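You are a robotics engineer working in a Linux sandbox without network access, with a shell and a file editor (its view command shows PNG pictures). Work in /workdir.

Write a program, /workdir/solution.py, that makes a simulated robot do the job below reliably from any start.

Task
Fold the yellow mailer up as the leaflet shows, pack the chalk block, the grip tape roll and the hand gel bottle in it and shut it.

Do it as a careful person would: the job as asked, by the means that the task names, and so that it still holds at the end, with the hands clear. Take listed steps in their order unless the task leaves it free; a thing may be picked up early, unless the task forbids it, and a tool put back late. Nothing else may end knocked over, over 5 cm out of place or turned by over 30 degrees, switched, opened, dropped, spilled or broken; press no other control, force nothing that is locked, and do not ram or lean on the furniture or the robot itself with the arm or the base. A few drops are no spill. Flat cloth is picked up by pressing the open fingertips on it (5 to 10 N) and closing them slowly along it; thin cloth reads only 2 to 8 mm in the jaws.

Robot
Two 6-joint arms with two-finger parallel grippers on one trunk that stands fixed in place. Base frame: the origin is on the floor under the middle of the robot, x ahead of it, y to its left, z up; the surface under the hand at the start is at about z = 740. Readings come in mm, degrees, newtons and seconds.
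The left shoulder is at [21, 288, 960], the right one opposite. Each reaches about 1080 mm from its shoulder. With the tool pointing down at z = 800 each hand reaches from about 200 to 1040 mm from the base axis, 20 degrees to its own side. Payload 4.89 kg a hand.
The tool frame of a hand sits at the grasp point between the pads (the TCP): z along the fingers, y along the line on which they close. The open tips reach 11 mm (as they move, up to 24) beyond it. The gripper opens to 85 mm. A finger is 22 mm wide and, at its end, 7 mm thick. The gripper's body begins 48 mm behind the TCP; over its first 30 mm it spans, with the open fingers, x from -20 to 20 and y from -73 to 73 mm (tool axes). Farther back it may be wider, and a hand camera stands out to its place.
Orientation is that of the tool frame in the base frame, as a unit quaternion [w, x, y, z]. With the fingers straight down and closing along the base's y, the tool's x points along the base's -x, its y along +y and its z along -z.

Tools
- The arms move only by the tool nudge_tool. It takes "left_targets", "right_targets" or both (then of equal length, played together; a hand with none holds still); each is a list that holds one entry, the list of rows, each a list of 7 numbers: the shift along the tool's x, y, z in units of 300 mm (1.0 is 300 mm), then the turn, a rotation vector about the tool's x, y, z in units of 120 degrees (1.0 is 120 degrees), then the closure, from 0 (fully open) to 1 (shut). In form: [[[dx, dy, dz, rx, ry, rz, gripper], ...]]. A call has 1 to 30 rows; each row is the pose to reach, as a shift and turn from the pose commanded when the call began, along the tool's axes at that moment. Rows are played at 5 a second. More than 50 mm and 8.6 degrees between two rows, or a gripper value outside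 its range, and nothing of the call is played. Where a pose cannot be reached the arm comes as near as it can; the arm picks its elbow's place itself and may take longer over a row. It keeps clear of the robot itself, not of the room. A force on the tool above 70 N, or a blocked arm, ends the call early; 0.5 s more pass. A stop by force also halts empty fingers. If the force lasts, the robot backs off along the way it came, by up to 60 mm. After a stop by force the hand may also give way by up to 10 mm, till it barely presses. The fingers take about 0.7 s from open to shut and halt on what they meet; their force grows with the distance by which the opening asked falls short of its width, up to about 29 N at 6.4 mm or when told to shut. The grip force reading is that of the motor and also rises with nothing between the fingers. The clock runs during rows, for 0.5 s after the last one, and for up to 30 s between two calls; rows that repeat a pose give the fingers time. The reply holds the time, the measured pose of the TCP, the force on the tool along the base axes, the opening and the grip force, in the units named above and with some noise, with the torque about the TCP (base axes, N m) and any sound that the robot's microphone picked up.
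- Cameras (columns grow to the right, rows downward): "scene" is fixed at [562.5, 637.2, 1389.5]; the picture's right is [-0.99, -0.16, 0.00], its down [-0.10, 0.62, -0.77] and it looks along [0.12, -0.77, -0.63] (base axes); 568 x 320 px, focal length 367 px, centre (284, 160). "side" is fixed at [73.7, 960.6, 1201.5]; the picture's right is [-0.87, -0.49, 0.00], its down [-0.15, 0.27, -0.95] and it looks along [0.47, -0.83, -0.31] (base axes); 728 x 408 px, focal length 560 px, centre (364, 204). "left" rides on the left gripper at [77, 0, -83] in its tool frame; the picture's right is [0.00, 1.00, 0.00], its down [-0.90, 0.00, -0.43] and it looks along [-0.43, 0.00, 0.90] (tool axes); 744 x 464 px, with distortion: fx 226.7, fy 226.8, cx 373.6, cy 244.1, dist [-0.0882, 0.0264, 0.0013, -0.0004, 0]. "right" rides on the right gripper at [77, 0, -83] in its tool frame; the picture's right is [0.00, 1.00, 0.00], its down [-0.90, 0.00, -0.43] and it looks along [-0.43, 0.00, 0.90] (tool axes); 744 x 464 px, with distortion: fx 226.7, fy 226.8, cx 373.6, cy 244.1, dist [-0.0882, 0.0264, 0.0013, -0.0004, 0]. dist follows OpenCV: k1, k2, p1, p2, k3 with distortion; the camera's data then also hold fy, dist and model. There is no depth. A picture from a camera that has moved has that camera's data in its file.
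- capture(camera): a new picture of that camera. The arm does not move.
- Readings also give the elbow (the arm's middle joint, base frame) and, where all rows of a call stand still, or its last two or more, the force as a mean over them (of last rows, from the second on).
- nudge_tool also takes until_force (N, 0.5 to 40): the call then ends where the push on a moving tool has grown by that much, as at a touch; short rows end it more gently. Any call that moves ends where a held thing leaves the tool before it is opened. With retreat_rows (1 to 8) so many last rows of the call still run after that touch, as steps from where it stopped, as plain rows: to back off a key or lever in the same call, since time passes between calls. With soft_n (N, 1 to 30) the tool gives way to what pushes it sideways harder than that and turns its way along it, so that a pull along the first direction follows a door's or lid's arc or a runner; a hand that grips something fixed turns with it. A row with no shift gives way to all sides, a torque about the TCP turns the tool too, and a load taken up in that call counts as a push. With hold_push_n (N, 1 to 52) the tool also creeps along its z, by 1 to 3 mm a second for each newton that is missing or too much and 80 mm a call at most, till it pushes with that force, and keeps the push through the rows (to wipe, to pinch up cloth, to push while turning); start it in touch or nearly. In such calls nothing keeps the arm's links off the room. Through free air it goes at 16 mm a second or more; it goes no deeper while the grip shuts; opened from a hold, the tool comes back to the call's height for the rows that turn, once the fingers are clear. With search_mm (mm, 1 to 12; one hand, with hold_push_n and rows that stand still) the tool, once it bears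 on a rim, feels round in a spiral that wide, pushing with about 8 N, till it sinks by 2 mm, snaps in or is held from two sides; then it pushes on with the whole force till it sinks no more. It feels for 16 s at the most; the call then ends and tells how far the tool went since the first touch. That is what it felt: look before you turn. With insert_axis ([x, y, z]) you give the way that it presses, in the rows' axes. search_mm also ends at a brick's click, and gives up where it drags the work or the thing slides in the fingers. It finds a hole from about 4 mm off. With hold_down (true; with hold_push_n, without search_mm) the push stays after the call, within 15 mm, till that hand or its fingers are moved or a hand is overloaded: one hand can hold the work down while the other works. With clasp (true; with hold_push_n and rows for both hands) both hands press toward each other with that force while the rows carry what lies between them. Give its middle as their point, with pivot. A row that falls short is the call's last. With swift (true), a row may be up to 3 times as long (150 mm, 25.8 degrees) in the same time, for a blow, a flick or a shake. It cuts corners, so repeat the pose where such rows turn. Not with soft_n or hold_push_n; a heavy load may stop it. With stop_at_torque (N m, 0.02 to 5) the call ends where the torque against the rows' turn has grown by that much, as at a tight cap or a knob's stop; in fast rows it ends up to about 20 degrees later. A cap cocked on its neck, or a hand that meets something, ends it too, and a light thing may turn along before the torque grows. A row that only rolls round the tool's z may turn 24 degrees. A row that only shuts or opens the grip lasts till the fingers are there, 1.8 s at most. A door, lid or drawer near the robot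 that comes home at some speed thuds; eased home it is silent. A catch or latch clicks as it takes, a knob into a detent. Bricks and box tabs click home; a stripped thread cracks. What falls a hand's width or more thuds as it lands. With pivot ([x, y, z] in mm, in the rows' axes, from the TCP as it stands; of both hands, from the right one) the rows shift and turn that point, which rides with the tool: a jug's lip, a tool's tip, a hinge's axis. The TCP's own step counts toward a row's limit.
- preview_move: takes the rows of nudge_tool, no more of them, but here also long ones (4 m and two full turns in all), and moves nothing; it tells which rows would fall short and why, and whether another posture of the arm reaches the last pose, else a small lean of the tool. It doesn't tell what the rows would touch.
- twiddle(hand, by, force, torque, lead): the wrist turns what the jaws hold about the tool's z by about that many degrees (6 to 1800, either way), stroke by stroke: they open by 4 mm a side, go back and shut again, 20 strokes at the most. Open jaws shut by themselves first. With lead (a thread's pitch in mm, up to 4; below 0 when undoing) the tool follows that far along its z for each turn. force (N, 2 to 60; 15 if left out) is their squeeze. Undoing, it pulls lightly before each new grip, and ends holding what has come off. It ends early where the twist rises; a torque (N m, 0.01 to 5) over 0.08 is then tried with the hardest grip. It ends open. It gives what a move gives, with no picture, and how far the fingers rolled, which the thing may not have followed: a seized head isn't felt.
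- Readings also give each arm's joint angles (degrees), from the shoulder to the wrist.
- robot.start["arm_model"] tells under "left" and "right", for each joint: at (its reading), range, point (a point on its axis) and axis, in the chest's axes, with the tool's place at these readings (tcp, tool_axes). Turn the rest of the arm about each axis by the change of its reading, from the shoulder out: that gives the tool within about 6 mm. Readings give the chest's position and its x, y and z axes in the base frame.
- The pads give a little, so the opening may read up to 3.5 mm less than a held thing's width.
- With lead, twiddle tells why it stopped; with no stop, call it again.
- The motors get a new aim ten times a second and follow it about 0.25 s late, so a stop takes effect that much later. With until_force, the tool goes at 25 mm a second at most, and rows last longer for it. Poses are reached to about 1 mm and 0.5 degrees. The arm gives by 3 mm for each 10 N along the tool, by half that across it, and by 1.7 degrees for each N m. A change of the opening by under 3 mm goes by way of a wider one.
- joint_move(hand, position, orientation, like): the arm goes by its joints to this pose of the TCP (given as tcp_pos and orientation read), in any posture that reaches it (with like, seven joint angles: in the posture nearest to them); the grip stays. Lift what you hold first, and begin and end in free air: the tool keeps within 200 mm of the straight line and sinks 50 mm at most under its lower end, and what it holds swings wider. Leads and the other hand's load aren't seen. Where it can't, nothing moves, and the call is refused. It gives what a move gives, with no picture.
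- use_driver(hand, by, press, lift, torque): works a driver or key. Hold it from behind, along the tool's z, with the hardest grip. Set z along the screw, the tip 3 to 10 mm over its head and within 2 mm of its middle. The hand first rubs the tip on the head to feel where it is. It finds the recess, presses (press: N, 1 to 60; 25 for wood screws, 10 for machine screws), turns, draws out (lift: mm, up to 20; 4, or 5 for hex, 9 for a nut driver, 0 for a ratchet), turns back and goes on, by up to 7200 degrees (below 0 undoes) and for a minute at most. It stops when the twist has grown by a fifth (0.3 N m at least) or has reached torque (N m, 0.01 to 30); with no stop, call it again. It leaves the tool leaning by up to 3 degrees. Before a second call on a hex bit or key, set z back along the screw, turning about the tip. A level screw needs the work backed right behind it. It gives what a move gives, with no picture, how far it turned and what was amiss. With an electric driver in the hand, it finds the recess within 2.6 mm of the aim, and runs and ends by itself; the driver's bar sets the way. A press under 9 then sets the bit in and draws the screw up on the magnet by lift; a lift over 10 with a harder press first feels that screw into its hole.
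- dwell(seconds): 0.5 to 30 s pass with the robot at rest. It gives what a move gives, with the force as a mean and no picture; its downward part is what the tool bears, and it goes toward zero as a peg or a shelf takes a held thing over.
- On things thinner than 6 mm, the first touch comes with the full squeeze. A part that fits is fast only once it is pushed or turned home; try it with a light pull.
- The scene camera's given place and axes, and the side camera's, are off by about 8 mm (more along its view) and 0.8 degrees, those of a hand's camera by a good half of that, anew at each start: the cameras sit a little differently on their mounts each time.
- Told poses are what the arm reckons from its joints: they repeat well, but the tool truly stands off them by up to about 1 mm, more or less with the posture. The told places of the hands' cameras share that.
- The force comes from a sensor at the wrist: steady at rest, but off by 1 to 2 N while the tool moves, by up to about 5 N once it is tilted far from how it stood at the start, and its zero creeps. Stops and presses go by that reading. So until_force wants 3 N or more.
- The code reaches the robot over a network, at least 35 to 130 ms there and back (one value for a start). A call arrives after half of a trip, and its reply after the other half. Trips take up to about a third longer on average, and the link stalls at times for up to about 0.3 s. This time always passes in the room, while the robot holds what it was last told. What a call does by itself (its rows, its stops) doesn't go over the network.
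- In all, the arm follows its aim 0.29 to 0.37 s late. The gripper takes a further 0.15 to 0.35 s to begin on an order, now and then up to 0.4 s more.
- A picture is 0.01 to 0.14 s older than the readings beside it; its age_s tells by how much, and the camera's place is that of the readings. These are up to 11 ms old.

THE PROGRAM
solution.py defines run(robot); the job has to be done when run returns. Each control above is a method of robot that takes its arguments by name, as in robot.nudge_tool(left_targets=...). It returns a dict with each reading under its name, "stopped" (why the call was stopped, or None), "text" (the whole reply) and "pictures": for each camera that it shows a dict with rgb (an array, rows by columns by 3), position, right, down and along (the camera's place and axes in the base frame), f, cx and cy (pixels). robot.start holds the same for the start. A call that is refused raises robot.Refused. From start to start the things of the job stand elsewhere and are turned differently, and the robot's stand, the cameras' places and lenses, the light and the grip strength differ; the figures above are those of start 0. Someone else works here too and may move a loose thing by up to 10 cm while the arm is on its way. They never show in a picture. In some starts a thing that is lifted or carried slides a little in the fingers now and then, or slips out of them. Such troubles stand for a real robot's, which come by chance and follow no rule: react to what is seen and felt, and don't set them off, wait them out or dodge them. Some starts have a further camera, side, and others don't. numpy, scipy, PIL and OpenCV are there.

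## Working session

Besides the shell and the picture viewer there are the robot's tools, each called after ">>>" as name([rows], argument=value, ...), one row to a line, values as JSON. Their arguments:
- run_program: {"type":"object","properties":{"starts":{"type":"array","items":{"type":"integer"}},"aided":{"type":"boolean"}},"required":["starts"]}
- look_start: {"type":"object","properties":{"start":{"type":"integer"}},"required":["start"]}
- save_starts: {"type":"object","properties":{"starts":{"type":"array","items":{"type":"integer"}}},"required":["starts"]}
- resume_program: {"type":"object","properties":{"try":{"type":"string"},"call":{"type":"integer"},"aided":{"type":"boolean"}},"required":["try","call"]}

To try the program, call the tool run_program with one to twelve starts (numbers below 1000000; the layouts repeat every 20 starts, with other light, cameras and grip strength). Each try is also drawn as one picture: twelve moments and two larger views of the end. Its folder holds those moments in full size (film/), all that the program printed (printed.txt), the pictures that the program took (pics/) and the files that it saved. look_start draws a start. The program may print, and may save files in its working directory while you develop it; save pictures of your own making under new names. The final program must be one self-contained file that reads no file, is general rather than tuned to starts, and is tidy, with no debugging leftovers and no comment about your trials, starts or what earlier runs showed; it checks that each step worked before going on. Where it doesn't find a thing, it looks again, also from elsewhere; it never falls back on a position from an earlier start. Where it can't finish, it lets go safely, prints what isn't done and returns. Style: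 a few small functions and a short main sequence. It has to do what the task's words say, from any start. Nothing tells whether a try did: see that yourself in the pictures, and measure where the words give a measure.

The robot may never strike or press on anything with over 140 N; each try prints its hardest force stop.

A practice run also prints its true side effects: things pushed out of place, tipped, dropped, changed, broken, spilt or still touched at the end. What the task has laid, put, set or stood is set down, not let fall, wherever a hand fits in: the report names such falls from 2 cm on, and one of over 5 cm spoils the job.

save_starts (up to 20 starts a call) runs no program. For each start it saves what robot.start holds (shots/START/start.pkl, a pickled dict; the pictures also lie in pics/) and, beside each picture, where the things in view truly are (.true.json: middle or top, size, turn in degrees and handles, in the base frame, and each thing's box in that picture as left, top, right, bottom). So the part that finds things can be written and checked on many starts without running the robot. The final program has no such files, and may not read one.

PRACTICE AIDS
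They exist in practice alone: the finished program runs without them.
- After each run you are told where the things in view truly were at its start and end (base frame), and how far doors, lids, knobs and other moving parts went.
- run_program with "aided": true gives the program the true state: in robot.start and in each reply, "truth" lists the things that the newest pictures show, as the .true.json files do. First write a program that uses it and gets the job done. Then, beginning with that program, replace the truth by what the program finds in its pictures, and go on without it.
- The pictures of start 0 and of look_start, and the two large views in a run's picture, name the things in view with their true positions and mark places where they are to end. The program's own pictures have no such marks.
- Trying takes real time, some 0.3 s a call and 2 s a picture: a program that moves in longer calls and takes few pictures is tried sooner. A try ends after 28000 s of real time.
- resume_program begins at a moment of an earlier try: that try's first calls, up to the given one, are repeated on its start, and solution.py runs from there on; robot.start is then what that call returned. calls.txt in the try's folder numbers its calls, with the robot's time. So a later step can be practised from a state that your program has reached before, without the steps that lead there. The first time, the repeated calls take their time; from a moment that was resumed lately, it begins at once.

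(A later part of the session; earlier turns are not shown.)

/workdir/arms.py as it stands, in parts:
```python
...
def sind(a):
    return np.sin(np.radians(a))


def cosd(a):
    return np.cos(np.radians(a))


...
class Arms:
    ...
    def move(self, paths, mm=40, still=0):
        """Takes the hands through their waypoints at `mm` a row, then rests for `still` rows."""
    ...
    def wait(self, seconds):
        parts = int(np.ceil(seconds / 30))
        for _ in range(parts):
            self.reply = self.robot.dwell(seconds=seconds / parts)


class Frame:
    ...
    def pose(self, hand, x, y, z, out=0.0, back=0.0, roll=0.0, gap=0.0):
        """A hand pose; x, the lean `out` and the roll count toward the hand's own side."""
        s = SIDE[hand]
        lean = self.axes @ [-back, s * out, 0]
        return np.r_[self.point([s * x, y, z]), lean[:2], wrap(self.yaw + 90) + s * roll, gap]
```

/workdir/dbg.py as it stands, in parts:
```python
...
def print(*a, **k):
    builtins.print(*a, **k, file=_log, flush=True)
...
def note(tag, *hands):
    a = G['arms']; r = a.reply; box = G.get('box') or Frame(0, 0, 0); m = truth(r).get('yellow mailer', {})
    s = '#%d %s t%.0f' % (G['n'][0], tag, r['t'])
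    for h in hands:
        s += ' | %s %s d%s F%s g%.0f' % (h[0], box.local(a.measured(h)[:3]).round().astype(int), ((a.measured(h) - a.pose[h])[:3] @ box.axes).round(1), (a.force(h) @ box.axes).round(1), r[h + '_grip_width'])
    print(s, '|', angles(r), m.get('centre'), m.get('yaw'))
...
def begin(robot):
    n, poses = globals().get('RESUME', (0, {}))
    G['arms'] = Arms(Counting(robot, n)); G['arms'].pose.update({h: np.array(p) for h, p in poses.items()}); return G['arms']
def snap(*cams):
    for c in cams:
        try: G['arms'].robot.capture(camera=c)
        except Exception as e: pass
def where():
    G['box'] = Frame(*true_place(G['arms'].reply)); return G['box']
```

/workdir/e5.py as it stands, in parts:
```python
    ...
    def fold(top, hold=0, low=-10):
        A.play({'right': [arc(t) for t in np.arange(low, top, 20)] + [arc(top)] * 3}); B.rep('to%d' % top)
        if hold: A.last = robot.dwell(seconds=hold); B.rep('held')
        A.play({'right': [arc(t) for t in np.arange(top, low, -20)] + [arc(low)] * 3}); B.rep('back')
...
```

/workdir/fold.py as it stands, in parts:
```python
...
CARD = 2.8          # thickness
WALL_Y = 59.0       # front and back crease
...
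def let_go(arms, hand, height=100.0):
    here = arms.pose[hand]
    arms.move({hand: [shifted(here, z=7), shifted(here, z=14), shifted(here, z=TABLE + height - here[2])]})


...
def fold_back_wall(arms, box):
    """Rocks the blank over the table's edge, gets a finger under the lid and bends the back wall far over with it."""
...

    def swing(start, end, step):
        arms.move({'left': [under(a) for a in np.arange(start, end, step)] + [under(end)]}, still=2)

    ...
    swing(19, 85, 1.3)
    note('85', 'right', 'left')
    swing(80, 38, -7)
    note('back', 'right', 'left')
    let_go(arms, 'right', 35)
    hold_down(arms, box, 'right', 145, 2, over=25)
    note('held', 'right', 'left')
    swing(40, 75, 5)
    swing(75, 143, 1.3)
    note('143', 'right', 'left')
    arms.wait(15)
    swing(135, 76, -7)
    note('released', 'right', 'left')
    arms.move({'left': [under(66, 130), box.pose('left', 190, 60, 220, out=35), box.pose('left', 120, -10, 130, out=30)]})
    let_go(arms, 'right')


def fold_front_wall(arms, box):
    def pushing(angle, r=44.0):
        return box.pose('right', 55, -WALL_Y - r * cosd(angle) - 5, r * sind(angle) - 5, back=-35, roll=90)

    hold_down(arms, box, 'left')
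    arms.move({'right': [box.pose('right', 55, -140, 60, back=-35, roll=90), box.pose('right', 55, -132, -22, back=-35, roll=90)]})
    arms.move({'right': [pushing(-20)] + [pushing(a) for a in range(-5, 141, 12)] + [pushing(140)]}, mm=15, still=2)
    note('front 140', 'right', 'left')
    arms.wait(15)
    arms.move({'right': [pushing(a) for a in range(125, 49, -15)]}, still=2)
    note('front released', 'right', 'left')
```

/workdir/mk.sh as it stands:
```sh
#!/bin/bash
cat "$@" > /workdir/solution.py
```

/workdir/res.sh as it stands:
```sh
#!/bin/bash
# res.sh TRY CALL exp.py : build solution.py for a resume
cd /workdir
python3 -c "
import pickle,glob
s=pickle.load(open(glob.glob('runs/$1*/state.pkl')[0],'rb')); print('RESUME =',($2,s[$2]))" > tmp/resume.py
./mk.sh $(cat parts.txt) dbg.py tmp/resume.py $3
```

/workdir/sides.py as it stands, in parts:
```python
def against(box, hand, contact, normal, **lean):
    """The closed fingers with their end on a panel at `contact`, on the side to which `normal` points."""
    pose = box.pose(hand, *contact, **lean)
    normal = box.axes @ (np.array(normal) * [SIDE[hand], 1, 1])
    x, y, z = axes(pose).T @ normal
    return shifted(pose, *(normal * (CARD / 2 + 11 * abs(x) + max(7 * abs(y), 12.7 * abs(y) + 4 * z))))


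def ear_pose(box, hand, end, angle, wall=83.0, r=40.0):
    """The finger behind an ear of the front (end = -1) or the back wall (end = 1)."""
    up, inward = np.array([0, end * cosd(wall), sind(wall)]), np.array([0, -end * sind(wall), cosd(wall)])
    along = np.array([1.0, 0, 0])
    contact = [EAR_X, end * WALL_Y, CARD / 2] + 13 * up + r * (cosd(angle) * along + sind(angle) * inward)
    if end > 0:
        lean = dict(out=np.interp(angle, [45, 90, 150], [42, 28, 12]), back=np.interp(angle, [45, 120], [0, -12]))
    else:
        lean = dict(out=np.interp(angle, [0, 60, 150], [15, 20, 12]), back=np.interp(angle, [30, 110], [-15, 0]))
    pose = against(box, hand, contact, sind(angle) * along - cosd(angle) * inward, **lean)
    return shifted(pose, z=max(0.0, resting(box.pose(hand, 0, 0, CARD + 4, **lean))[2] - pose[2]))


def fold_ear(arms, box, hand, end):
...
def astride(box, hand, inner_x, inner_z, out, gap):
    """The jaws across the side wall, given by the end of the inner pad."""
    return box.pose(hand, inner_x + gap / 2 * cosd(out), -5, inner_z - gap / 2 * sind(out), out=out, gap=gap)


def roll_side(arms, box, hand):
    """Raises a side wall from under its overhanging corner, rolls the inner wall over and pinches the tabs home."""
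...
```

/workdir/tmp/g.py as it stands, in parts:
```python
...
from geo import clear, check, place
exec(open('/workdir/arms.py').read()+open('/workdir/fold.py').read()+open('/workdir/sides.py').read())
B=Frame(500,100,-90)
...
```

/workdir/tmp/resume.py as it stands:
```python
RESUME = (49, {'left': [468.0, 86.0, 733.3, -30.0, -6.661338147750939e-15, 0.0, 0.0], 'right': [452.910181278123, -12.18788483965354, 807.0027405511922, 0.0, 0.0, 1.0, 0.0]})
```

```bash
cd /workdir && ./lg 230 | sed 's/ lbear=-1//; s/ lfear=-1//'
```

```text
23:52
runs/024_start18
#10 under t24 | r [ 45 -97 -11] d[ 0.3 -0.2 -0.4] F[-1.4  0.4 -0.8] g0 | l [-68 239  35] d[-0.4 -0.4 -0.2] F[ 1.3 -0.8  4.4] g0 |  [455.0, 41.0, 746.0] -90.0
#13 held t28 | r [40 16  5] d[ 0.5  0.7 10.2] F[ 2.7 -0.8 24.9] g0 | l [-68 239  35] d[-0.6 -0.6 -0.3] F[ 0.2 -0.8  3.7] g0 | bwall=11 lid=8 [454.0, 41.0, 741.0] -91.0
#15 85 t40 | r [40 16  5] d[ 0.3  0.7 10.2] F[ 1.9 -1.4 25.2] g0 | l [-60  82 172] d[-0.4  0.4  0.4] F[1.4 0.5 4. ] g0 | bwall=80 lid=9 tflap=1 [454.0, 41.0, 741.0] -91.0
#16 back t43 | r [40 16  5] d[ 0.3  0.7 10.2] F[ 2.2 -1.  25.4] g0 | l [-66 212  92] d[-0.7 -0.9  0.2] F[ 1.3 -0.2  4.4] g0 | bwall=36 lid=1 tflap=1 [454.0, 41.0, 741.0] -91.0
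#19 held t48 | r [145   2   4] d[ 0.4 -0.1 10.2] F[-0.1 -6.6 29.1] g0 | l [-66 212  92] d[-0.8 -1.1  0.4] F[ 0.8 -0.7  4.6] g0 | bwall=36 lid=1 rwtop=2 tflap=1 [453.0, 40.0, 742.0] -91.0
#22 143 t63 | r [145   2   4] d[ 0.4  0.4 10.2] F[-0.6 -5.3 28.6] g0 | l [-53 -93 109] d[-0.5 -0.4  0.1] F[1.5 0.6 5.8] g0 | lid=14 rbear=-4 rlwing=-1 rwtop=2 tflap=1 [453.0, 40.0, 742.0] -90.0
#25 released t107 | r [146   3   4] d[ 0.5  1.2 10.2] F[-1.3 -4.1 28.4] g0 | l [-61 112 165] d[-0.5 -0.4 -0. ] F[ 1.2 -0.8  4.9] g0 | bwall=81 lid=1 rbear=-1 rlwing=-1 rwtop=2 tflap=1 [453.0, 40.0, 742.0] -90.0
#29 back done t114 | rbear=-1 rlwing=-1 rwtop=1 [453.0, 41.0, 742.0] -90.0
#33 front 140 t127 | r [ 54 -30  27] d[-0.6  0.2  3.2] F[ 1.2 -3.8  7.6] g0 | l [-45  16   4] d[-0.3  1.5 10.7] F[ 1.  -1.3 31.6] g0 | bwall=80 fwall=136 lfear=-3 lid=1 rfear=-3 rwtop=1 [456.0, 40.0, 741.0] -89.0
#36 front released t170 | r [ 55 -92  28] d[ 0.   0.4 -0.4] F[0.3 0.5 2.2] g0 | l [-45  17   4] d[-0.3  1.9 10.7] F[ 1.2 -0.6 31.7] g0 | bwall=80 fwall=81 lid=1 rfear=-1 [457.0, 40.0, 741.0] -89.0
#38 front done t172 | bwall=80 fwall=81 lid=1 rfear=-1 [457.0, 40.0, 741.0] -89.0
#41 ear t182 | r [ 68 -26  19] d[-0.2  0.6  0.1] F[ 0.6  1.3 -1. ] g0 | bwall=80 fwall=79 rbear=-1 rfear=145 rwtop=1 [457.0, 40.0, 741.0] -89.0
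#42 ear released t184 | r [164 -34  93] d[0.6 0.2 0. ] F[-0.6  0.  -0.8] g0 | bwall=80 fwall=78 lid=1 rfear=80 rwtop=1 [457.0, 40.0, 741.0] -89.0
#44 ear t194 | r [68 27 18] d[ 0.4 -0.8 -0.5] F[ 0.6 -0.5  0.4] g0 | bwall=77 fwall=78 rbear=142 rfear=80 rlwing=-1 rwtop=1 [457.0, 40.0, 741.0] -89.0
#45 ear released t196 | r [163  33  92] d[ 0.5 -0.6 -0.4] F[ 0.1  0.1 -2. ] g0 | bwall=76 fwall=78 rbear=79 rlwing=-1 rwtop=1 [457.0, 40.0, 741.0] -89.0
#48 side up t205 | r [110 -44  69] d[ 0.7 -0.6 -0.2] F[1.  0.5 0.8] g0 | bwall=76 fwall=77 rbear=89 rfear=89 riwall=4 rowall=88 rwtop=4 [457.0, 40.0, 741.0] -88.0
#49 side over t211 | r [53 -5 67] d[ 0.6 -0.4 -0. ] F[0.  1.6 2.2] g0 | bwall=76 fwall=77 rbear=104 rfear=104 riwall=17 rowall=93 rwtop=61 [457.0, 40.0, 741.0] -88.0
#50 (51, 65, 0, 20) t213 | r [61 -5 65] d[ 0.3 -0.5  0.1] F[0.5 1.  1.5] g20 | bwall=77 fwall=78 rbear=106 rfear=105 riwall=16 rowall=93 rwtop=65 [457.0, 40.0, 741.0] -88.0
#51 (51, 64, 0, 40) t214 | r [72 -6 65] d[ 0.5 -0.7  0.6] F[-1.   0.4  2.1] g40 | bwall=77 fwall=78 rbear=98 rfear=98 riwall=18 rlwing=-1 rowall=89 rwtop=68 [457.0, 40.0, 741.0] -88.0
#52 (51, 63, 0, 56) t215 | r [79 -5 64] d[ 0.1 -0.5  0.6] F[-1.3  1.1  2.7] g56 | bwall=77 fwall=78 rbear=96 rfear=95 riwall=19 rlwing=-1 rowall=88 rwtop=70 [457.0, 40.0, 741.0] -88.0
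#53 (51, 56, 12, 56) t217 | r [79 -5 51] d[ 0.4 -0.1  0.9] F[-0.8 -0.1  2.2] g56 | bwall=78 fwall=78 rbear=95 rfear=94 riwall=30 rowall=88 rwtop=67 [457.0, 40.0, 741.0] -88.0
#54 (52, 42, 15, 55) t218 | r [79 -6 36] d[ 0.7 -0.5  1.3] F[-0.7  0.2  2.4] g56 | bwall=78 fwall=78 rbear=98 rfear=96 riwall=55 rowall=91 rwtop=58 [457.0, 40.0, 741.0] -88.0
#55 (55, 28, 15, 52) t220 | r [81 -5 22] d[ 0.5 -0.5  1.1] F[-0.9 -0.3  1.5] g53 | bwall=78 fwall=78 rbear=94 rfear=94 riwall=75 rowall=90 rwtop=56 [457.0, 40.0, 741.0] -88.0
#57 (62, 24, 8, 42) t223 | r [84 -5 21] d[ 0.8  0.1 -0. ] F[-1.  -0.1  1. ] g42 | bwall=78 fwall=78 rbear=89 rfear=89 riwall=83 rowall=88 rwtop=55 [457.0, 36.0, 741.0] -88.0
#58 (68, 22, 4, 35) t224 | r [86 -5 21] d[ 0.1  0.2 -0.1] F[-0.3 -0.2  1.1] g36 | bwall=79 fwall=79 rbear=89 rfear=89 riwall=92 rowall=88 rwtop=53 [458.0, 37.0, 741.0] -89.0
#59 (74, 22, 2, 28) t226 | r [89 -5 22] d[ 0.5 -0.2  0.1] F[-0.5 -0.2  0. ] g28 | bwall=79 fwall=79 rbear=89 rfear=89 riwall=105 rowall=89 rwtop=48 [458.0, 37.0, 742.0] -89.0
#60 (80, 22, 0, 21) t228 | r [91 -5 22] d[ 0.   0.1 -0.2] F[ 0.2 -0.5  0.7] g23 | bwall=80 fwall=80 rbear=89 rfear=89 riwall=110 rowall=89 rwtop=48 [458.0, 38.0, 742.0] -89.0
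#61 (85, 22, 0, 16) t230 | r [93 -5 22] d[0.4 0.3 0.1] F[-0.1 -0.1  0.4] g18 | bwall=80 fwall=80 rbear=89 rfear=89 riwall=113 rowall=90 rwtop=52 [458.0, 37.0, 742.0] -89.0
#62 (88, 22, 0, 12) t231 | r [94 -4 23] d[0.3 0.5 0.6] F[-0.4  0.8  1.1] g27 | bwall=81 fwall=81 rbear=89 rfear=89 riwall=104 rowall=89 rwtop=50 [459.0, 33.0, 742.0] -88.0
#63 (92, 22, 0, 6) t233 | r [96 -5 21] d[ 0.8 -0.2 -0.8] F[-0.2  0.3  0.4] g9 | bwall=82 fwall=82 rbear=90 rfear=90 riwall=121 rowall=90 rwtop=58 [458.0, 39.0, 742.0] -89.0
#64 (95, 22, 0, 0) t239 | r [96 -5 21] d[ 0.8 -0.2 -0.8] F[-0.1 -0.1  0.3] g9 | bwall=82 fwall=82 rbear=90 rfear=90 riwall=120 rowall=90 rwtop=60 [458.0, 39.0, 742.0] -89.0
#65 open t241 | r [96 -5 22] d[ 0.7 -0.2  0. ] F[-0.2 -0.2  1.4] g26 | bwall=82 fwall=82 rbear=89 rfear=89 riwall=103 rowall=88 rwtop=53 [458.0, 32.0, 741.0] -88.0
```

```bash
cd /workdir
sed -i 's/arms.wait(40)/arms.wait(15)/' fold.py
cat > e8.py <<'EOF'
def run(robot):
    arms = begin(robot); box = where(); h = 'right'
    P = lambda x, z, **k: box.pose(h, x, -5, z, **k)
    try:
        for x, z in ((65, 62), (75, 60), (84, 58), (86, 54), (86, 50), (86, 47), (86, 47), (90, 47), (84, 47), (80, 56), (65, 58), (50, 57)):
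            arms.move({h: [P(x, z)]}, mm=3, still=2); note(str((x, z)), h)
        snap('right')
        for k in ((51, 57, 0, 20), (51, 56, 0, 30), (51, 56, -5, 42), (51, 56, -5, 56), (51, 52, 12, 56), (52, 42, 15, 55), (55, 28, 15, 52)):
            arms.move({h: [astride(box, h, *k)]}, mm=6, still=1); note(str(k), h)
        let_go(arms, 'left', 30)
        for k in ((62, 28, 8, 42), (68, 30, 0, 35), (74, 30, 0, 28), (80, 28, 0, 21), (85, 26, 0, 16), (88, 24, 0, 12), (95, 22, 0, 0)):
            arms.move({h: [astride(box, h, *k)]}, mm=6, still=1); note(str(k), h)
        arms.move({h: [astride(box, h, 82, 22, 0, 26)]}, still=4); note('open', h); snap('right')
    except Failed as e:
        print('FAILED', e); note('failed', 'left', 'right')
EOF
./res.sh 024 49 e8.py
```

```text
(no output)
```

>>> resume_program(try="024_start18", call=49, aided=true)

```text
start 18: the program ran to its end; ended at 256 s after 30 calls; force stops 0; side effects: kit box right front ear is still touched; kit box right inner is still touched; picture: runs/025_start18/film.png
truly, at the start (base frame, mm): yellow mailer middle [629.0, 56.0, 741.0], turned -95.0 degrees; chalk block middle [527.0, -310.0, 755.0], turned 124.0 degrees; yellow mailer inside top [633.0, 55.0, 743.0], turned -95.0 degrees; grip tape roll middle [633.0, -220.0, 752.0], turned -27.0 degrees; hand gel bottle middle [755.0, -178.0, 751.0], turned 43.0 degrees; yellow mailer front wall middle [544.0, 63.0, 741.0], turned to 0.0 degrees (shut 90.0, open 0.0); yellow mailer left front ear middle [555.0, 184.0, 741.0], turned to -0.0 degrees (shut 90.0, open 0.0); yellow mailer left outer wall middle [640.0, 181.0, 741.0], turned to -0.0 degrees (shut 90.0, open 0.0); yellow mailer left wall top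 middle [643.0, 212.0, 741.0], turned to 0.0 degrees (shut 90.0, open 0.0); yellow mailer left inner wall middle [646.0, 242.0, 741.0], turned to 0.0 degrees (shut 90.0, open 0.0); yellow mailer right front ear middle [534.0, -57.0, 741.0], turned to -0.0 degrees (shut 90.0, open 0.0); yellow mailer back wall middle [716.0, 48.0, 741.0], turned to -0.0 degrees (shut 90.0, open 0.0); yellow mailer left back ear middle [725.0, 169.0, 741.0], turned to 0.0 degrees (shut 90.0, open 0.0); vinyl hand weight middle [594.0, -490.0, 764.0], turned 0.0 degrees; yellow mailer right outer wall middle [619.0, -70.0, 741.0], turned to -0.0 degrees (shut 90.0, open 0.0); vinyl hand weight middle [506.0, -490.0, 761.0], turned 0.0 degrees
truly, at the end (base frame, mm): yellow mailer middle [460.0, 26.0, 741.0], turned -89.0 degrees; chalk block middle [527.0, -310.0, 755.0], turned 124.0 degrees; yellow mailer inside top [464.0, 26.0, 743.0], turned -89.0 degrees; grip tape roll middle [633.0, -220.0, 752.0], turned -27.0 degrees; hand gel bottle middle [755.0, -178.0, 751.0], turned 43.0 degrees; yellow mailer right front ear middle [422.0, -69.0, 773.0], turned to 92.3 degrees (shut 90.0, open 0.0); yellow mailer right back ear middle [501.0, -71.0, 773.0], turned to 86.1 degrees (shut 90.0, open 0.0); yellow mailer right inner wall middle [461.0, -103.0, 762.0], turned to 104.0 degrees (shut 90.0, open 0.0); yellow mailer right outer wall middle [461.0, -100.0, 747.0], turned to 11.0 degrees (shut 90.0, open 0.0); yellow mailer left outer wall middle [459.0, 152.0, 742.0], turned to 0.0 degrees (shut 90.0, open 0.0); yellow mailer left back ear middle [524.0, 147.0, 767.0], turned to -0.8 degrees (shut 90.0, open 0.0); yellow mailer right wall top middle [462.0, -128.0, 755.0],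 turned to 56.9 degrees (shut 90.0, open 0.0); yellow mailer left front ear middle [394.0, 146.0, 767.0], turned to -1.0 degrees (shut 90.0, open 0.0); yellow mailer back wall middle [525.0, 26.0, 768.0], turned to 77.0 degrees (shut 90.0, open 0.0); yellow mailer left wall top middle [459.0, 182.0, 742.0], turned to -0.0 degrees (shut 90.0, open 0.0); yellow mailer front wall middle [395.0, 25.0, 768.0], turned to 77.5 degrees (shut 90.0, open 0.0)
truly, parts that move: yellow mailer front wall turns from 90 (shut) to 0 (open) degrees: 0 at the start, -0.1 to 136.3 on the way, 77.5 at the end; yellow mailer left front ear turns from 90 (shut) to 0 (open) degrees: -0 at the start, -3.7 to -0 on the way, -1 at the end; yellow mailer left outer wall turns from 90 (shut) to 0 (open) degrees: -0 at the start, -0 to 0.1 on the way, 0 at the end; yellow mailer left wall top turns from 90 (shut) to 0 (open) degrees: 0 at the start, 0 to 0 on the way, -0 at the end; yellow mailer left inner wall turns from 90 (shut) to 0 (open) degrees: 0 at the start, 0 to 0 on the way, -0 at the end; yellow mailer right front ear turns from 90 (shut) to 0 (open) degrees: -0 at the start, -3.7 to 144.8 on the way, 92.3 at the end; yellow mailer back wall turns from 90 (shut) to 0 (open) degrees: -0 at the start, -0.3 to 110.8 on the way, 77 at the end; yellow mailer left back ear turns from 90 (shut) to 0 (open) degrees: 0 at the start, -0.9 to 0 on the way, -0.8 at the end
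```

```bash
cd /workdir && ./lg 230 | sed 's/ lbear=-1//; s/ lfear=-1//'
```

```text
00:17
runs/025_start18
#50 (65, 62) t213 | r [65 -6 62] d[-0.4 -0.7  0.5] F[-2.3  0.5  3. ] g0 | bwall=76 fwall=77 rbear=88 rfear=88 riwall=27 rowall=84 rwtop=67 [457.0, 40.0, 741.0] -88.0
#51 (75, 60) t215 | r [75 -5 62] d[-0.4 -0.5  1.6] F[-2.4 -0.1  3.6] g0 | bwall=76 fwall=77 rbear=88 rfear=88 riwall=29 rlwing=-1 rowall=84 rwtop=66 [457.0, 40.0, 741.0] -88.0
#52 (84, 58) t217 | r [83 -5 61] d[-1.5 -0.2  3.2] F[-4.7  0.7  8.2] g0 | bwall=76 fwall=77 rbear=87 rfear=88 riwall=30 rlwing=-1 rowall=83 rwtop=67 [457.0, 40.0, 741.0] -88.0
#53 (86, 54) t218 | r [83 -5 60] d[-3.1 -0.1  6.2] F[-8.5 -0.9 14.7] g0 | bwall=76 fwall=77 rbear=87 rfear=88 riwall=35 rlwing=-1 rowall=83 rwtop=65 [457.0, 40.0, 741.0] -88.0
#54 (86, 50) t220 | r [83 -5 57] d[-3.   0.   7.3] F[-7.  -3.7 17.7] g0 | bwall=77 fwall=77 rbear=88 rfear=88 riwall=62 rlwing=-1 rowall=85 rwtop=54 [457.0, 40.0, 741.0] -88.0
#55 (86, 47) t221 | r [83 -5 55] d[-3.2  0.3  7.9] F[-6.9 -1.4 18.9] g0 | bwall=77 fwall=77 rbear=88 rfear=88 riwall=81 rlwing=-1 rowall=86 rwtop=46 [457.0, 40.0, 741.0] -88.0
#56 (86, 47) t222 | r [83 -5 55] d[-3.5  0.3  7.6] F[-8.2 -1.3 18.2] g0 | bwall=77 fwall=77 rbear=88 rfear=89 riwall=81 rlwing=-1 rowall=87 rwtop=48 [457.0, 40.0, 741.0] -88.0
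#57 (90, 47) t224 | r [83 -5 55] d[-6.7  0.1  7.7] F[-19.1  -2.7  17. ] g0 | bwall=78 fwall=78 rbear=88 rfear=88 riwall=78 rlwing=-1 rowall=86 rwtop=50 [457.0, 39.0, 741.0] -88.0
#58 (84, 47) t225 | r [82 -5 54] d[-1.8  0.4  6.9] F[-3.5 -2.4 18.5] g0 | bwall=78 fwall=78 rbear=89 rfear=89 riwall=80 rlwing=-1 rowall=87 rwtop=53 [457.0, 39.0, 741.0] -88.0
#59 (80, 56) t227 | r [81 -5 56] d[0.8 0.  0.1] F[0.2 0.3 2.8] g0 | bwall=78 fwall=78 rbear=88 rfear=88 riwall=64 rlwing=-1 rowall=86 rwtop=56 [457.0, 39.0, 741.0] -88.0
#60 (65, 58) t230 | r [66 -6 58] d[ 1.2 -0.7 -0.1] F[ 0.6 -0.4  0.6] g0 | bwall=78 fwall=78 rbear=87 rfear=87 riwall=58 rowall=79 rwtop=50 [457.0, 39.0, 741.0] -88.0
#61 (50, 57) t232 | r [50 -6 57] d[ 0.4 -0.6 -0.2] F[1.  0.5 0.8] g0 | bwall=78 fwall=78 rbear=84 rfear=84 riwall=58 rowall=72 rwtop=48 [457.0, 39.0, 741.0] -88.0
#63 (51, 57, 0, 20) t234 | r [61 -5 59] d[-0.4  0.   1.9] F[-1.4 -1.1  5.9] g20 | bwall=78 fwall=78 rbear=80 rfear=80 riwall=65 rowall=59 rwtop=47 [457.0, 39.0, 741.0] -88.0
#64 (51, 56, 0, 30) t235 | r [66 -5 57] d[-0.2 -0.2  1.4] F[-1.9  0.5  4.3] g31 | bwall=79 fwall=79 rbear=79 rfear=80 riwall=66 rlwing=-1 rowall=54 rwtop=48 [457.0, 39.0, 741.0] -88.0
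#65 (51, 56, -5, 42) t236 | r [72 -6 58] d[ 0.5 -0.5 -0.1] F[-0.9  1.9  1.4] g42 | bwall=79 fwall=79 rbear=78 rfear=78 riwall=66 rlwing=-1 rowall=32 rwtop=52 [457.0, 39.0, 741.0] -88.0
#66 (51, 56, -5, 56) t237 | r [79 -5 58] d[ 0.4 -0.2 -0.2] F[ 0.1 -0.8  1.8] g56 | bwall=79 fwall=79 rbear=78 rfear=78 riwall=64 rlwing=-1 rowall=22 rwtop=49 [457.0, 39.0, 741.0] -88.0
#67 (51, 52, 12, 56) t239 | r [79 -5 47] d[ 0.4 -0.1  0.7] F[-0.1  0.1  1.2] g56 | bwall=79 fwall=79 rbear=78 rfear=80 riwall=79 rlwing=-1 rowall=2 rwtop=59 [457.0, 39.0, 741.0] -88.0
#68 (52, 42, 15, 55) t241 | r [79 -5 35] d[ 0.2 -0.4  0.2] F[-1.  -2.5  1.6] g55 | bwall=79 fwall=79 rbear=78 rfear=84 riwall=93 rwtop=60 [457.0, 39.0, 741.0] -88.0
#69 (55, 28, 15, 52) t243 | r [81 -5 21] d[ 0.4 -0.4 -0.2] F[-1.7  0.2  1.5] g53 | bwall=79 fwall=79 rbear=82 rfear=88 riwall=106 rwtop=61 [457.0, 39.0, 741.0] -88.0
#71 (62, 28, 8, 42) t245 | r [83 -5 25] d[ 0.2 -0.2 -0.3] F[-0.7 -1.1  0.2] g42 | bwall=78 fwall=78 rbear=84 rfear=90 riwall=105 rowall=8 rwtop=57 [457.0, 32.0, 741.0] -88.0
#72 (68, 30, 0, 35) t247 | r [86 -5 30] d[ 0.2 -0.4  0.2] F[ 0.4 -0.1  1.4] g35 | bwall=77 fwall=77 rbear=84 rfear=90 riwall=98 rowall=12 rwtop=54 [457.0, 33.0, 741.0] -88.0
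#73 (74, 30, 0, 28) t248 | r [89 -5 30] d[ 0.5 -0.3 -0.3] F[-0.2 -0.6  0.1] g28 | bwall=77 fwall=77 rbear=84 rfear=90 riwall=98 rowall=12 rwtop=54 [458.0, 34.0, 741.0] -88.0
#74 (80, 28, 0, 21) t249 | r [91 -5 28] d[ 0.6  0.2 -0.3] F[-0.  -0.7  0.1] g21 | bwall=77 fwall=77 rbear=84 rfear=91 riwall=99 rowall=11 rwtop=55 [458.0, 34.0, 741.0] -88.0
#75 (85, 26, 0, 16) t250 | r [93 -5 26] d[ 0.3 -0.3 -0.3] F[-0.9  0.   0.8] g16 | bwall=77 fwall=77 rbear=84 rfear=91 riwall=101 rowall=10 rwtop=56 [458.0, 34.0, 741.0] -88.0
#76 (88, 24, 0, 12) t252 | r [94 -5 24] d[ 0.3 -0.1 -0.2] F[-0.4 -0.8  1.1] g12 | bwall=77 fwall=77 rbear=85 rfear=92 riwall=102 rowall=10 rwtop=56 [458.0, 34.0, 741.0] -88.0
#77 (95, 22, 0, 0) t254 | r [96 -5 22] d[ 0.6  0.1 -0.4] F[ 0.9 -0.   1.4] g3 | bwall=77 fwall=78 rbear=87 rfear=92 riwall=104 rowall=12 rwtop=57 [460.0, 37.0, 741.0] -90.0
#78 open t256 | r [96 -5 22] d[ 0.5 -0.  -0.2] F[-0.2 -0.2  0.5] g26 | bwall=77 fwall=78 rbear=86 rfear=92 riwall=104 rowall=11 rwtop=57 [460.0, 26.0, 741.0] -89.0
```

```bash
cd /workdir
python3 - <<'EOF'
s=open('/workdir/fold.py').read()
s=s.replace("""    swing(75, 143, 1.3)
    note('143', 'right', 'left')
    arms.wait(15)
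    swing(135, 76, -7)
""","""    swing(75, 130, 1.3)
    note('130', 'right', 'left')
    down = [on_back(130, r) for r in (180, 140, 90, 46)]
    arms.move({'left': down}, mm=15)
    note('slid down', 'right', 'left')
    arms.move({'left': [on_back(a, 46) for a in range(133, 155, 3)]}, still=2)
    note('back 154', 'right', 'left')
    arms.wait(13)
    arms.move({'left': [on_back(140, 46)] + down[::-1]}, mm=20)
    swing(125, 80, -7)
""")
s=s.replace("""    def swing(start, end, step):""","""    def on_back(angle, r):
        part = np.interp(r, [46, 180], [0, 1])
        contact = (60 * part, WALL_Y + r * cosd(angle), CARD / 2 + r * sind(angle))
        return against(box, 'left', contact, (0, sind(angle), -cosd(angle)), out=25 + 25 * part, back=15, roll=-70)

    def swing(start, end, step):""")
s=s.replace("[pushing(a) for a in range(-5, 141, 12)] + [pushing(140)]","[pushing(a) for a in (*range(-5, 130, 12), *range(132, 154, 3))]").replace("range(125, 49, -15)","range(140, 49, -15)").replace("arms.wait(15)","arms.wait(13)")
open('/workdir/fold.py','w').write(s)
EOF
cat > e8.py <<'EOF'
def run(robot):
    arms = begin(robot); h = 'right'
    try:
        fold_back_wall(arms, where()); snap('scene'); arms.wait(.5); note('back done')
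        fold_front_wall(arms, where()); snap('scene'); arms.wait(.5); note('front done'); box = where()
        arms.move({h: [box.pose(h, 110, -110, 90, back=-25, roll=40)]})
        fold_ear(arms, box, h, -1); fold_ear(arms, box, h, 1)
        roll_side(arms, box, h); snap('right')
    except Failed as e:
        print('FAILED', e); note('failed', 'left', 'right')
EOF
sed -i 's/angle, wall=83.0/angle, wall=87.0/' sides.py
./res.sh 016 7 e8.py
```

```text
(no output)
```

>>> resume_program(try="016_start18", call=7, aided=true)

```text
start 18: the program ran to its end; ended at 189 s after 61 calls; force stops 0; side effects: none; picture: runs/026_start18/film.png
truly, at the start (base frame, mm): yellow mailer middle [629.0, 56.0, 741.0], turned -95.0 degrees; chalk block middle [527.0, -310.0, 755.0], turned 124.0 degrees; yellow mailer inside top [633.0, 55.0, 743.0], turned -95.0 degrees; grip tape roll middle [633.0, -220.0, 752.0], turned -27.0 degrees; hand gel bottle middle [755.0, -178.0, 751.0], turned 43.0 degrees; yellow mailer front wall middle [544.0, 63.0, 741.0], turned to 0.0 degrees (shut 90.0, open 0.0); yellow mailer left front ear middle [555.0, 184.0, 741.0], turned to -0.0 degrees (shut 90.0, open 0.0); yellow mailer left outer wall middle [640.0, 181.0, 741.0], turned to -0.0 degrees (shut 90.0, open 0.0); yellow mailer left wall top middle [643.0, 212.0, 741.0], turned to 0.0 degrees (shut 90.0, open 0.0); yellow mailer left inner wall middle [646.0, 242.0, 741.0], turned to 0.0 degrees (shut 90.0, open 0.0); yellow mailer right front ear middle [534.0, -57.0, 741.0], turned to -0.0 degrees (shut 90.0, open 0.0); yellow mailer back wall middle [716.0, 48.0, 741.0], turned to -0.0 degrees (shut 90.0, open 0.0); yellow mailer left back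 ear middle [725.0, 169.0, 741.0], turned to 0.0 degrees (shut 90.0, open 0.0); vinyl hand weight middle [594.0, -490.0, 764.0], turned 0.0 degrees; yellow mailer right outer wall middle [619.0, -70.0, 741.0], turned to -0.0 degrees (shut 90.0, open 0.0); vinyl hand weight middle [506.0, -490.0, 761.0], turned 0.0 degrees
truly, at the end (base frame, mm): yellow mailer middle [455.0, 40.0, 741.0], turned -89.0 degrees; chalk block middle [527.0, -310.0, 755.0], turned 124.0 degrees; yellow mailer inside top [459.0, 40.0, 743.0], turned -89.0 degrees; grip tape roll middle [633.0, -220.0, 752.0], turned -27.0 degrees; hand gel bottle middle [755.0, -178.0, 751.0], turned 43.0 degrees; yellow mailer right wall top middle [458.0, -55.0, 798.0], turned to 69.6 degrees (shut 90.0, open 0.0); yellow mailer right inner wall middle [458.0, -51.0, 772.0], turned to 109.0 degrees (shut 90.0, open 0.0); yellow mailer right outer wall middle [458.0, -58.0, 769.0], turned to 89.8 degrees (shut 90.0, open 0.0); yellow mailer right front ear middle [422.0, -56.0, 771.0], turned to 89.5 degrees (shut 90.0, open 0.0); yellow mailer right back ear middle [494.0, -54.0, 771.0], turned to 89.5 degrees (shut 90.0, open 0.0); yellow mailer back wall middle [518.0, 42.0, 769.0], turned to 83.4 degrees (shut 90.0, open 0.0); yellow mailer left outer wall middle [452.0, 166.0, 742.0], turned to 0.3 degrees (shut 90.0, open 0.0); yellow mailer left back ear middle [518.0, 162.0, 767.0], turned to -7.6 degrees (shut 90.0, open 0.0); yellow mailer front wall middle [393.0, 39.0, 769.0], turned to 83.5 degrees (shut 90.0, open 0.0); yellow mailer left lid wing middle [525.0, 149.0, 855.0], turned to -0.6 degrees (shut 90.0, open 0.0); yellow mailer left front ear middle [385.0, 159.0, 767.0], turned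 to -13.0 degrees (shut 90.0, open 0.0)
truly, parts that move: yellow mailer front wall turns from 90 (shut) to 0 (open) degrees: 0 at the start, -0.1 to 146.8 on the way, 83.5 at the end; yellow mailer left front ear turns from 90 (shut) to 0 (open) degrees: -0 at the start, -27.9 to -0 on the way, -13 at the end; yellow mailer left outer wall turns from 90 (shut) to 0 (open) degrees: -0 at the start, -0 to 0.4 on the way, 0.3 at the end; yellow mailer left wall top turns from 90 (shut) to 0 (open) degrees: 0 at the start, 0 to 0 on the way, 0 at the end; yellow mailer left inner wall turns from 90 (shut) to 0 (open) degrees: 0 at the start, 0 to 0 on the way, 0 at the end; yellow mailer right front ear turns from 90 (shut) to 0 (open) degrees: -0 at the start, -27.9 to 147.2 on the way, 89.5 at the end; yellow mailer back wall turns from 90 (shut) to 0 (open) degrees: -0 at the start, -0.3 to 144.6 on the way, 83.4 at the end; yellow mailer left back ear turns from 90 (shut) to 0 (open) degrees: 0 at the start, -19.7 to 0 on the way, -7.6 at the end
```

```bash
cd /workdir && ./lg 230 | sed 's/ lbear=-1 / /; s/ lfear=-1 / /' | tail -n +7
```

```text
#19 held t48 | r [145   2   4] d[-0.1 -0.3 10.5] F[-0.  -6.9 28.6] g0 | l [-66 213  92] d[-0.6 -0.7  0.1] F[ 0.9 -0.9  4.5] g0 | bwall=35 lid=1 rwtop=2 [453.0, 40.0, 742.0] -91.0
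#22 130 t61 | r [145   2   4] d[-0.2  0.1 10.5] F[-0.4 -5.5 28.3] g0 | l [-54 -60 137] d[-0.5 -0.6  0.2] F[1.6 0.  4.8] g0 | bwall=129 lid=6 rlwing=-1 rwtop=2 [452.0, 40.0, 742.0] -90.0
#23 slid down t64 | r [145   2   4] d[-0.1  0.3 10.3] F[-0.7 -4.6 27.6] g0 | l [-1 35 42] d[-0.6 -0.3  0.9] F[-0.2  0.3  4. ] g0 | bwall=124 lid=1 rlwing=-1 rwtop=2 [452.0, 40.0, 742.0] -90.0
#24 back 154 t67 | r [145   2   4] d[-0.1  0.3 10.3] F[-0.5 -4.3 28.1] g0 | l [-1 23 33] d[-0.9  2.7  4.7] F[-0.5  6.4 13.7] g0 | bwall=141 lbear=-8 lid=1 rbear=-8 rlwing=-1 rwtop=2 [452.0, 40.0, 741.0] -90.0
#27 released t86 | r [145   3   4] d[ 0.   0.6 10.3] F[-0.9 -4.4 27.7] g0 | l [-61  99 168] d[-0.7 -0.1 -0.5] F[ 1.3 -0.8  4.9] g0 | bwall=85 lbear=-8 lid=1 rbear=-8 rlwing=-1 rwtop=2 [451.0, 40.0, 742.0] -90.0
#31 back done t93 | lbear=-8 lid=1 rbear=-8 rlwing=-1 rwtop=1 [451.0, 40.0, 742.0] -90.0
#35 front 140 t106 | r [ 55 -27  22] d[-0.2 -1.8  7. ] F[ 2.5 -7.7 18.3] g0 | l [-45  17   4] d[-0.4  1.7 10.4] F[ 1.2 -0.7 32.5] g0 | bwall=82 fwall=146 lbear=-8 lfear=-24 lid=1 rfear=-24 rwtop=1 [453.0, 39.0, 741.0] -89.0
#37 front released t122 | r [ 56 -93  28] d[ 0.6 -0.7 -0.4] F[-0.1  0.7  2.3] g0 | l [-46  17   4] d[-0.5  2.  10.4] F[ 1.3 -0.6 33.2] g0 | bwall=82 fwall=88 lbear=-8 lfear=-13 lid=1 rfear=-13 [454.0, 40.0, 741.0] -89.0
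#39 front done t124 | bwall=82 fwall=88 lbear=-8 lfear=-13 lid=1 rfear=-13 [454.0, 40.0, 741.0] -89.0
#42 ear t134 | r [ 69 -26  16] d[ 0.6 -0.7 -0.5] F[ 1.   0.  -0.8] g0 | bwall=82 fwall=86 lbear=-8 lfear=-13 rbear=-8 rfear=147 rwtop=1 [454.0, 39.0, 741.0] -89.0
#43 ear released t137 | r [164 -33  91] d[ 0.7 -0.2 -0.2] F[-0.6  0.5 -0.4] g0 | bwall=82 fwall=84 lbear=-8 lfear=-13 lid=1 rfear=82 rwtop=1 [454.0, 39.0, 741.0] -89.0
#45 ear t144 | r [68 26 16] d[ 0.7 -0.9  0.2] F[ 0.4 -0.5  0.1] g0 | bwall=80 fwall=84 lbear=-8 lfear=-13 rbear=142 rfear=82 rlwing=-1 rwtop=1 [454.0, 39.0, 741.0] -89.0
#46 ear released t147 | r [162  31  91] d[ 0.4 -0.8  0.2] F[-0.2 -0.1 -1.3] g0 | bwall=79 fwall=84 lbear=-8 lfear=-13 rbear=79 rlwing=-1 rwtop=1 [454.0, 39.0, 741.0] -89.0
#49 side up t157 | r [110 -44  69] d[ 0.8 -0.4 -0. ] F[ 0.7 -0.   1.6] g0 | bwall=79 fwall=83 lbear=-8 lfear=-13 rbear=89 rfear=89 riwall=4 rowall=89 rwtop=4 [454.0, 39.0, 741.0] -89.0
#50 side over t162 | r [52 -6 68] d[ 0.3 -0.6  0.6] F[0.7 1.6 2.3] g0 | bwall=80 fwall=83 lbear=-8 lid=1 rbear=97 rfear=93 riwall=14 rowall=91 rwtop=66 [454.0, 39.0, 741.0] -89.0
#51 (51, 65, 0, 20) t164 | r [62 -6 65] d[ 0.7 -0.8  0.5] F[-0.1  0.6  1.5] g20 | bwall=80 fwall=83 lbear=-8 rbear=96 rfear=90 riwall=12 rlwing=-1 rowall=89 rwtop=72 [454.0, 39.0, 741.0] -89.0
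#52 (51, 64, 0, 40) t165 | r [71 -6 65] d[-0.1 -1.   0.7] F[-1.   0.4  1.1] g40 | bwall=80 fwall=83 lbear=-8 rbear=90 rfear=89 riwall=11 rlwing=-1 rowall=85 rwtop=79 [454.0, 39.0, 741.0] -89.0
#53 (51, 63, 0, 56) t166 | r [79 -6 64] d[ 0.1 -0.9  0.8] F[-0.1  0.7  2.7] g56 | bwall=81 fwall=83 lbear=-8 rbear=90 rfear=89 riwall=10 rlwing=-1 rowall=85 rwtop=80 [454.0, 39.0, 741.0] -89.0
#54 (51, 56, 12, 56) t168 | r [78 -6 51] d[-0.1 -0.6  0.8] F[-0.8  0.9  2.3] g56 | bwall=81 fwall=83 lbear=-8 rbear=90 rfear=89 riwall=16 rlwing=-1 rowall=85 rwtop=81 [454.0, 39.0, 741.0] -89.0
#55 (52, 42, 15, 55) t169 | r [79 -6 36] d[ 0.7 -0.5  1.2] F[-0.8  0.4  1.6] g56 | bwall=82 fwall=83 lbear=-8 lfear=-13 rbear=91 rfear=89 riwall=38 rowall=87 rwtop=76 [454.0, 39.0, 741.0] -89.0
#56 (55, 28, 15, 52) t171 | r [81 -6 23] d[ 1.  -1.   1.3] F[-0.4 -1.1  1.7] g53 | bwall=82 fwall=83 lbear=-8 lfear=-13 rbear=90 rfear=89 riwall=50 rowall=88 rwtop=80 [454.0, 39.0, 741.0] -89.0
#58 (62, 24, 8, 42) t174 | r [83 -5 21] d[ 0.4 -0.3  0.1] F[-0.3 -0.2  0.2] g42 | bwall=83 fwall=83 lbear=-8 lfear=-13 rbear=89 rfear=89 riwall=55 rowall=88 rwtop=82 [455.0, 36.0, 741.0] -88.0
#59 (68, 22, 4, 35) t176 | r [86 -5 21] d[ 0.6  0.  -0.1] F[-0.3 -0.1 -0.6] g33 | bwall=83 fwall=83 lbear=-8 lfear=-13 rbear=89 rfear=89 riwall=66 rowall=88 rwtop=82 [455.0, 38.0, 741.0] -89.0
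#60 (74, 22, 2, 28) t177 | r [89 -5 21] d[ 0.8 -0.4 -0.2] F[ 0.6 -0.3  0. ] g27 | bwall=83 fwall=83 lbear=-8 lfear=-13 rbear=89 rfear=89 riwall=72 rowall=88 rwtop=82 [455.0, 38.0, 742.0] -89.0
#61 (80, 22, 0, 21) t179 | r [91 -5 22] d[ 0.1 -0.3 -0.1] F[0.1 0.6 0.3] g18 | bwall=83 fwall=84 lbear=-8 rbear=89 rfear=89 riwall=84 rowall=89 rwtop=82 [455.0, 40.0, 742.0] -89.0
#62 (85, 22, 0, 16) t181 | r [94 -5 22] d[0.8 0.1 0.4] F[ 0.2  0.5 -0.1] g18 | bwall=83 fwall=84 lbear=-8 lfear=-13 rbear=89 rfear=89 riwall=87 rowall=89 rwtop=80 [455.0, 38.0, 742.0] -89.0
   #63: stopped in row 2 (right hand): the held thing left the tool; the commanded pose is now the measured one
#64 (88, 22, 0, 12) t184 | r [93 -5 22] d[-0.6  0.   0.3] F[-0.5  0.6 -0.6] g12 | bwall=83 fwall=84 lbear=-8 lfear=-13 rbear=90 rfear=90 riwall=109 rowall=90 rwtop=70 [455.0, 40.0, 741.0] -89.0
#65 (92, 22, 0, 6) t185 | r [95 -5 22] d[-0.3  0.1  0.3] F[ 0.7  0.6 -0.5] g9 | bwall=83 fwall=84 lbear=-8 lfear=-13 rbear=90 rfear=90 riwall=109 rowall=90 rwtop=71 [455.0, 40.0, 742.0] -89.0
#66 (95, 22, 0, 0) t187 | r [95 -5 22] d[-0.3 -0.   0.3] F[ 0.3  0.4 -0.5] g9 | bwall=83 fwall=84 lbear=-8 lfear=-13 rbear=90 rfear=90 riwall=110 rowall=90 rwtop=71 [455.0, 40.0, 742.0] -89.0
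#67 open t189 | r [95 -5 22] d[-0.2 -0.  -0.2] F[ 0.   0.7 -0.1] g26 | bwall=83 fwall=84 lbear=-8 lfear=-13 rbear=90 rfear=90 riwall=109 rowall=90 rwtop=70 [455.0, 40.0, 741.0] -89.0
```

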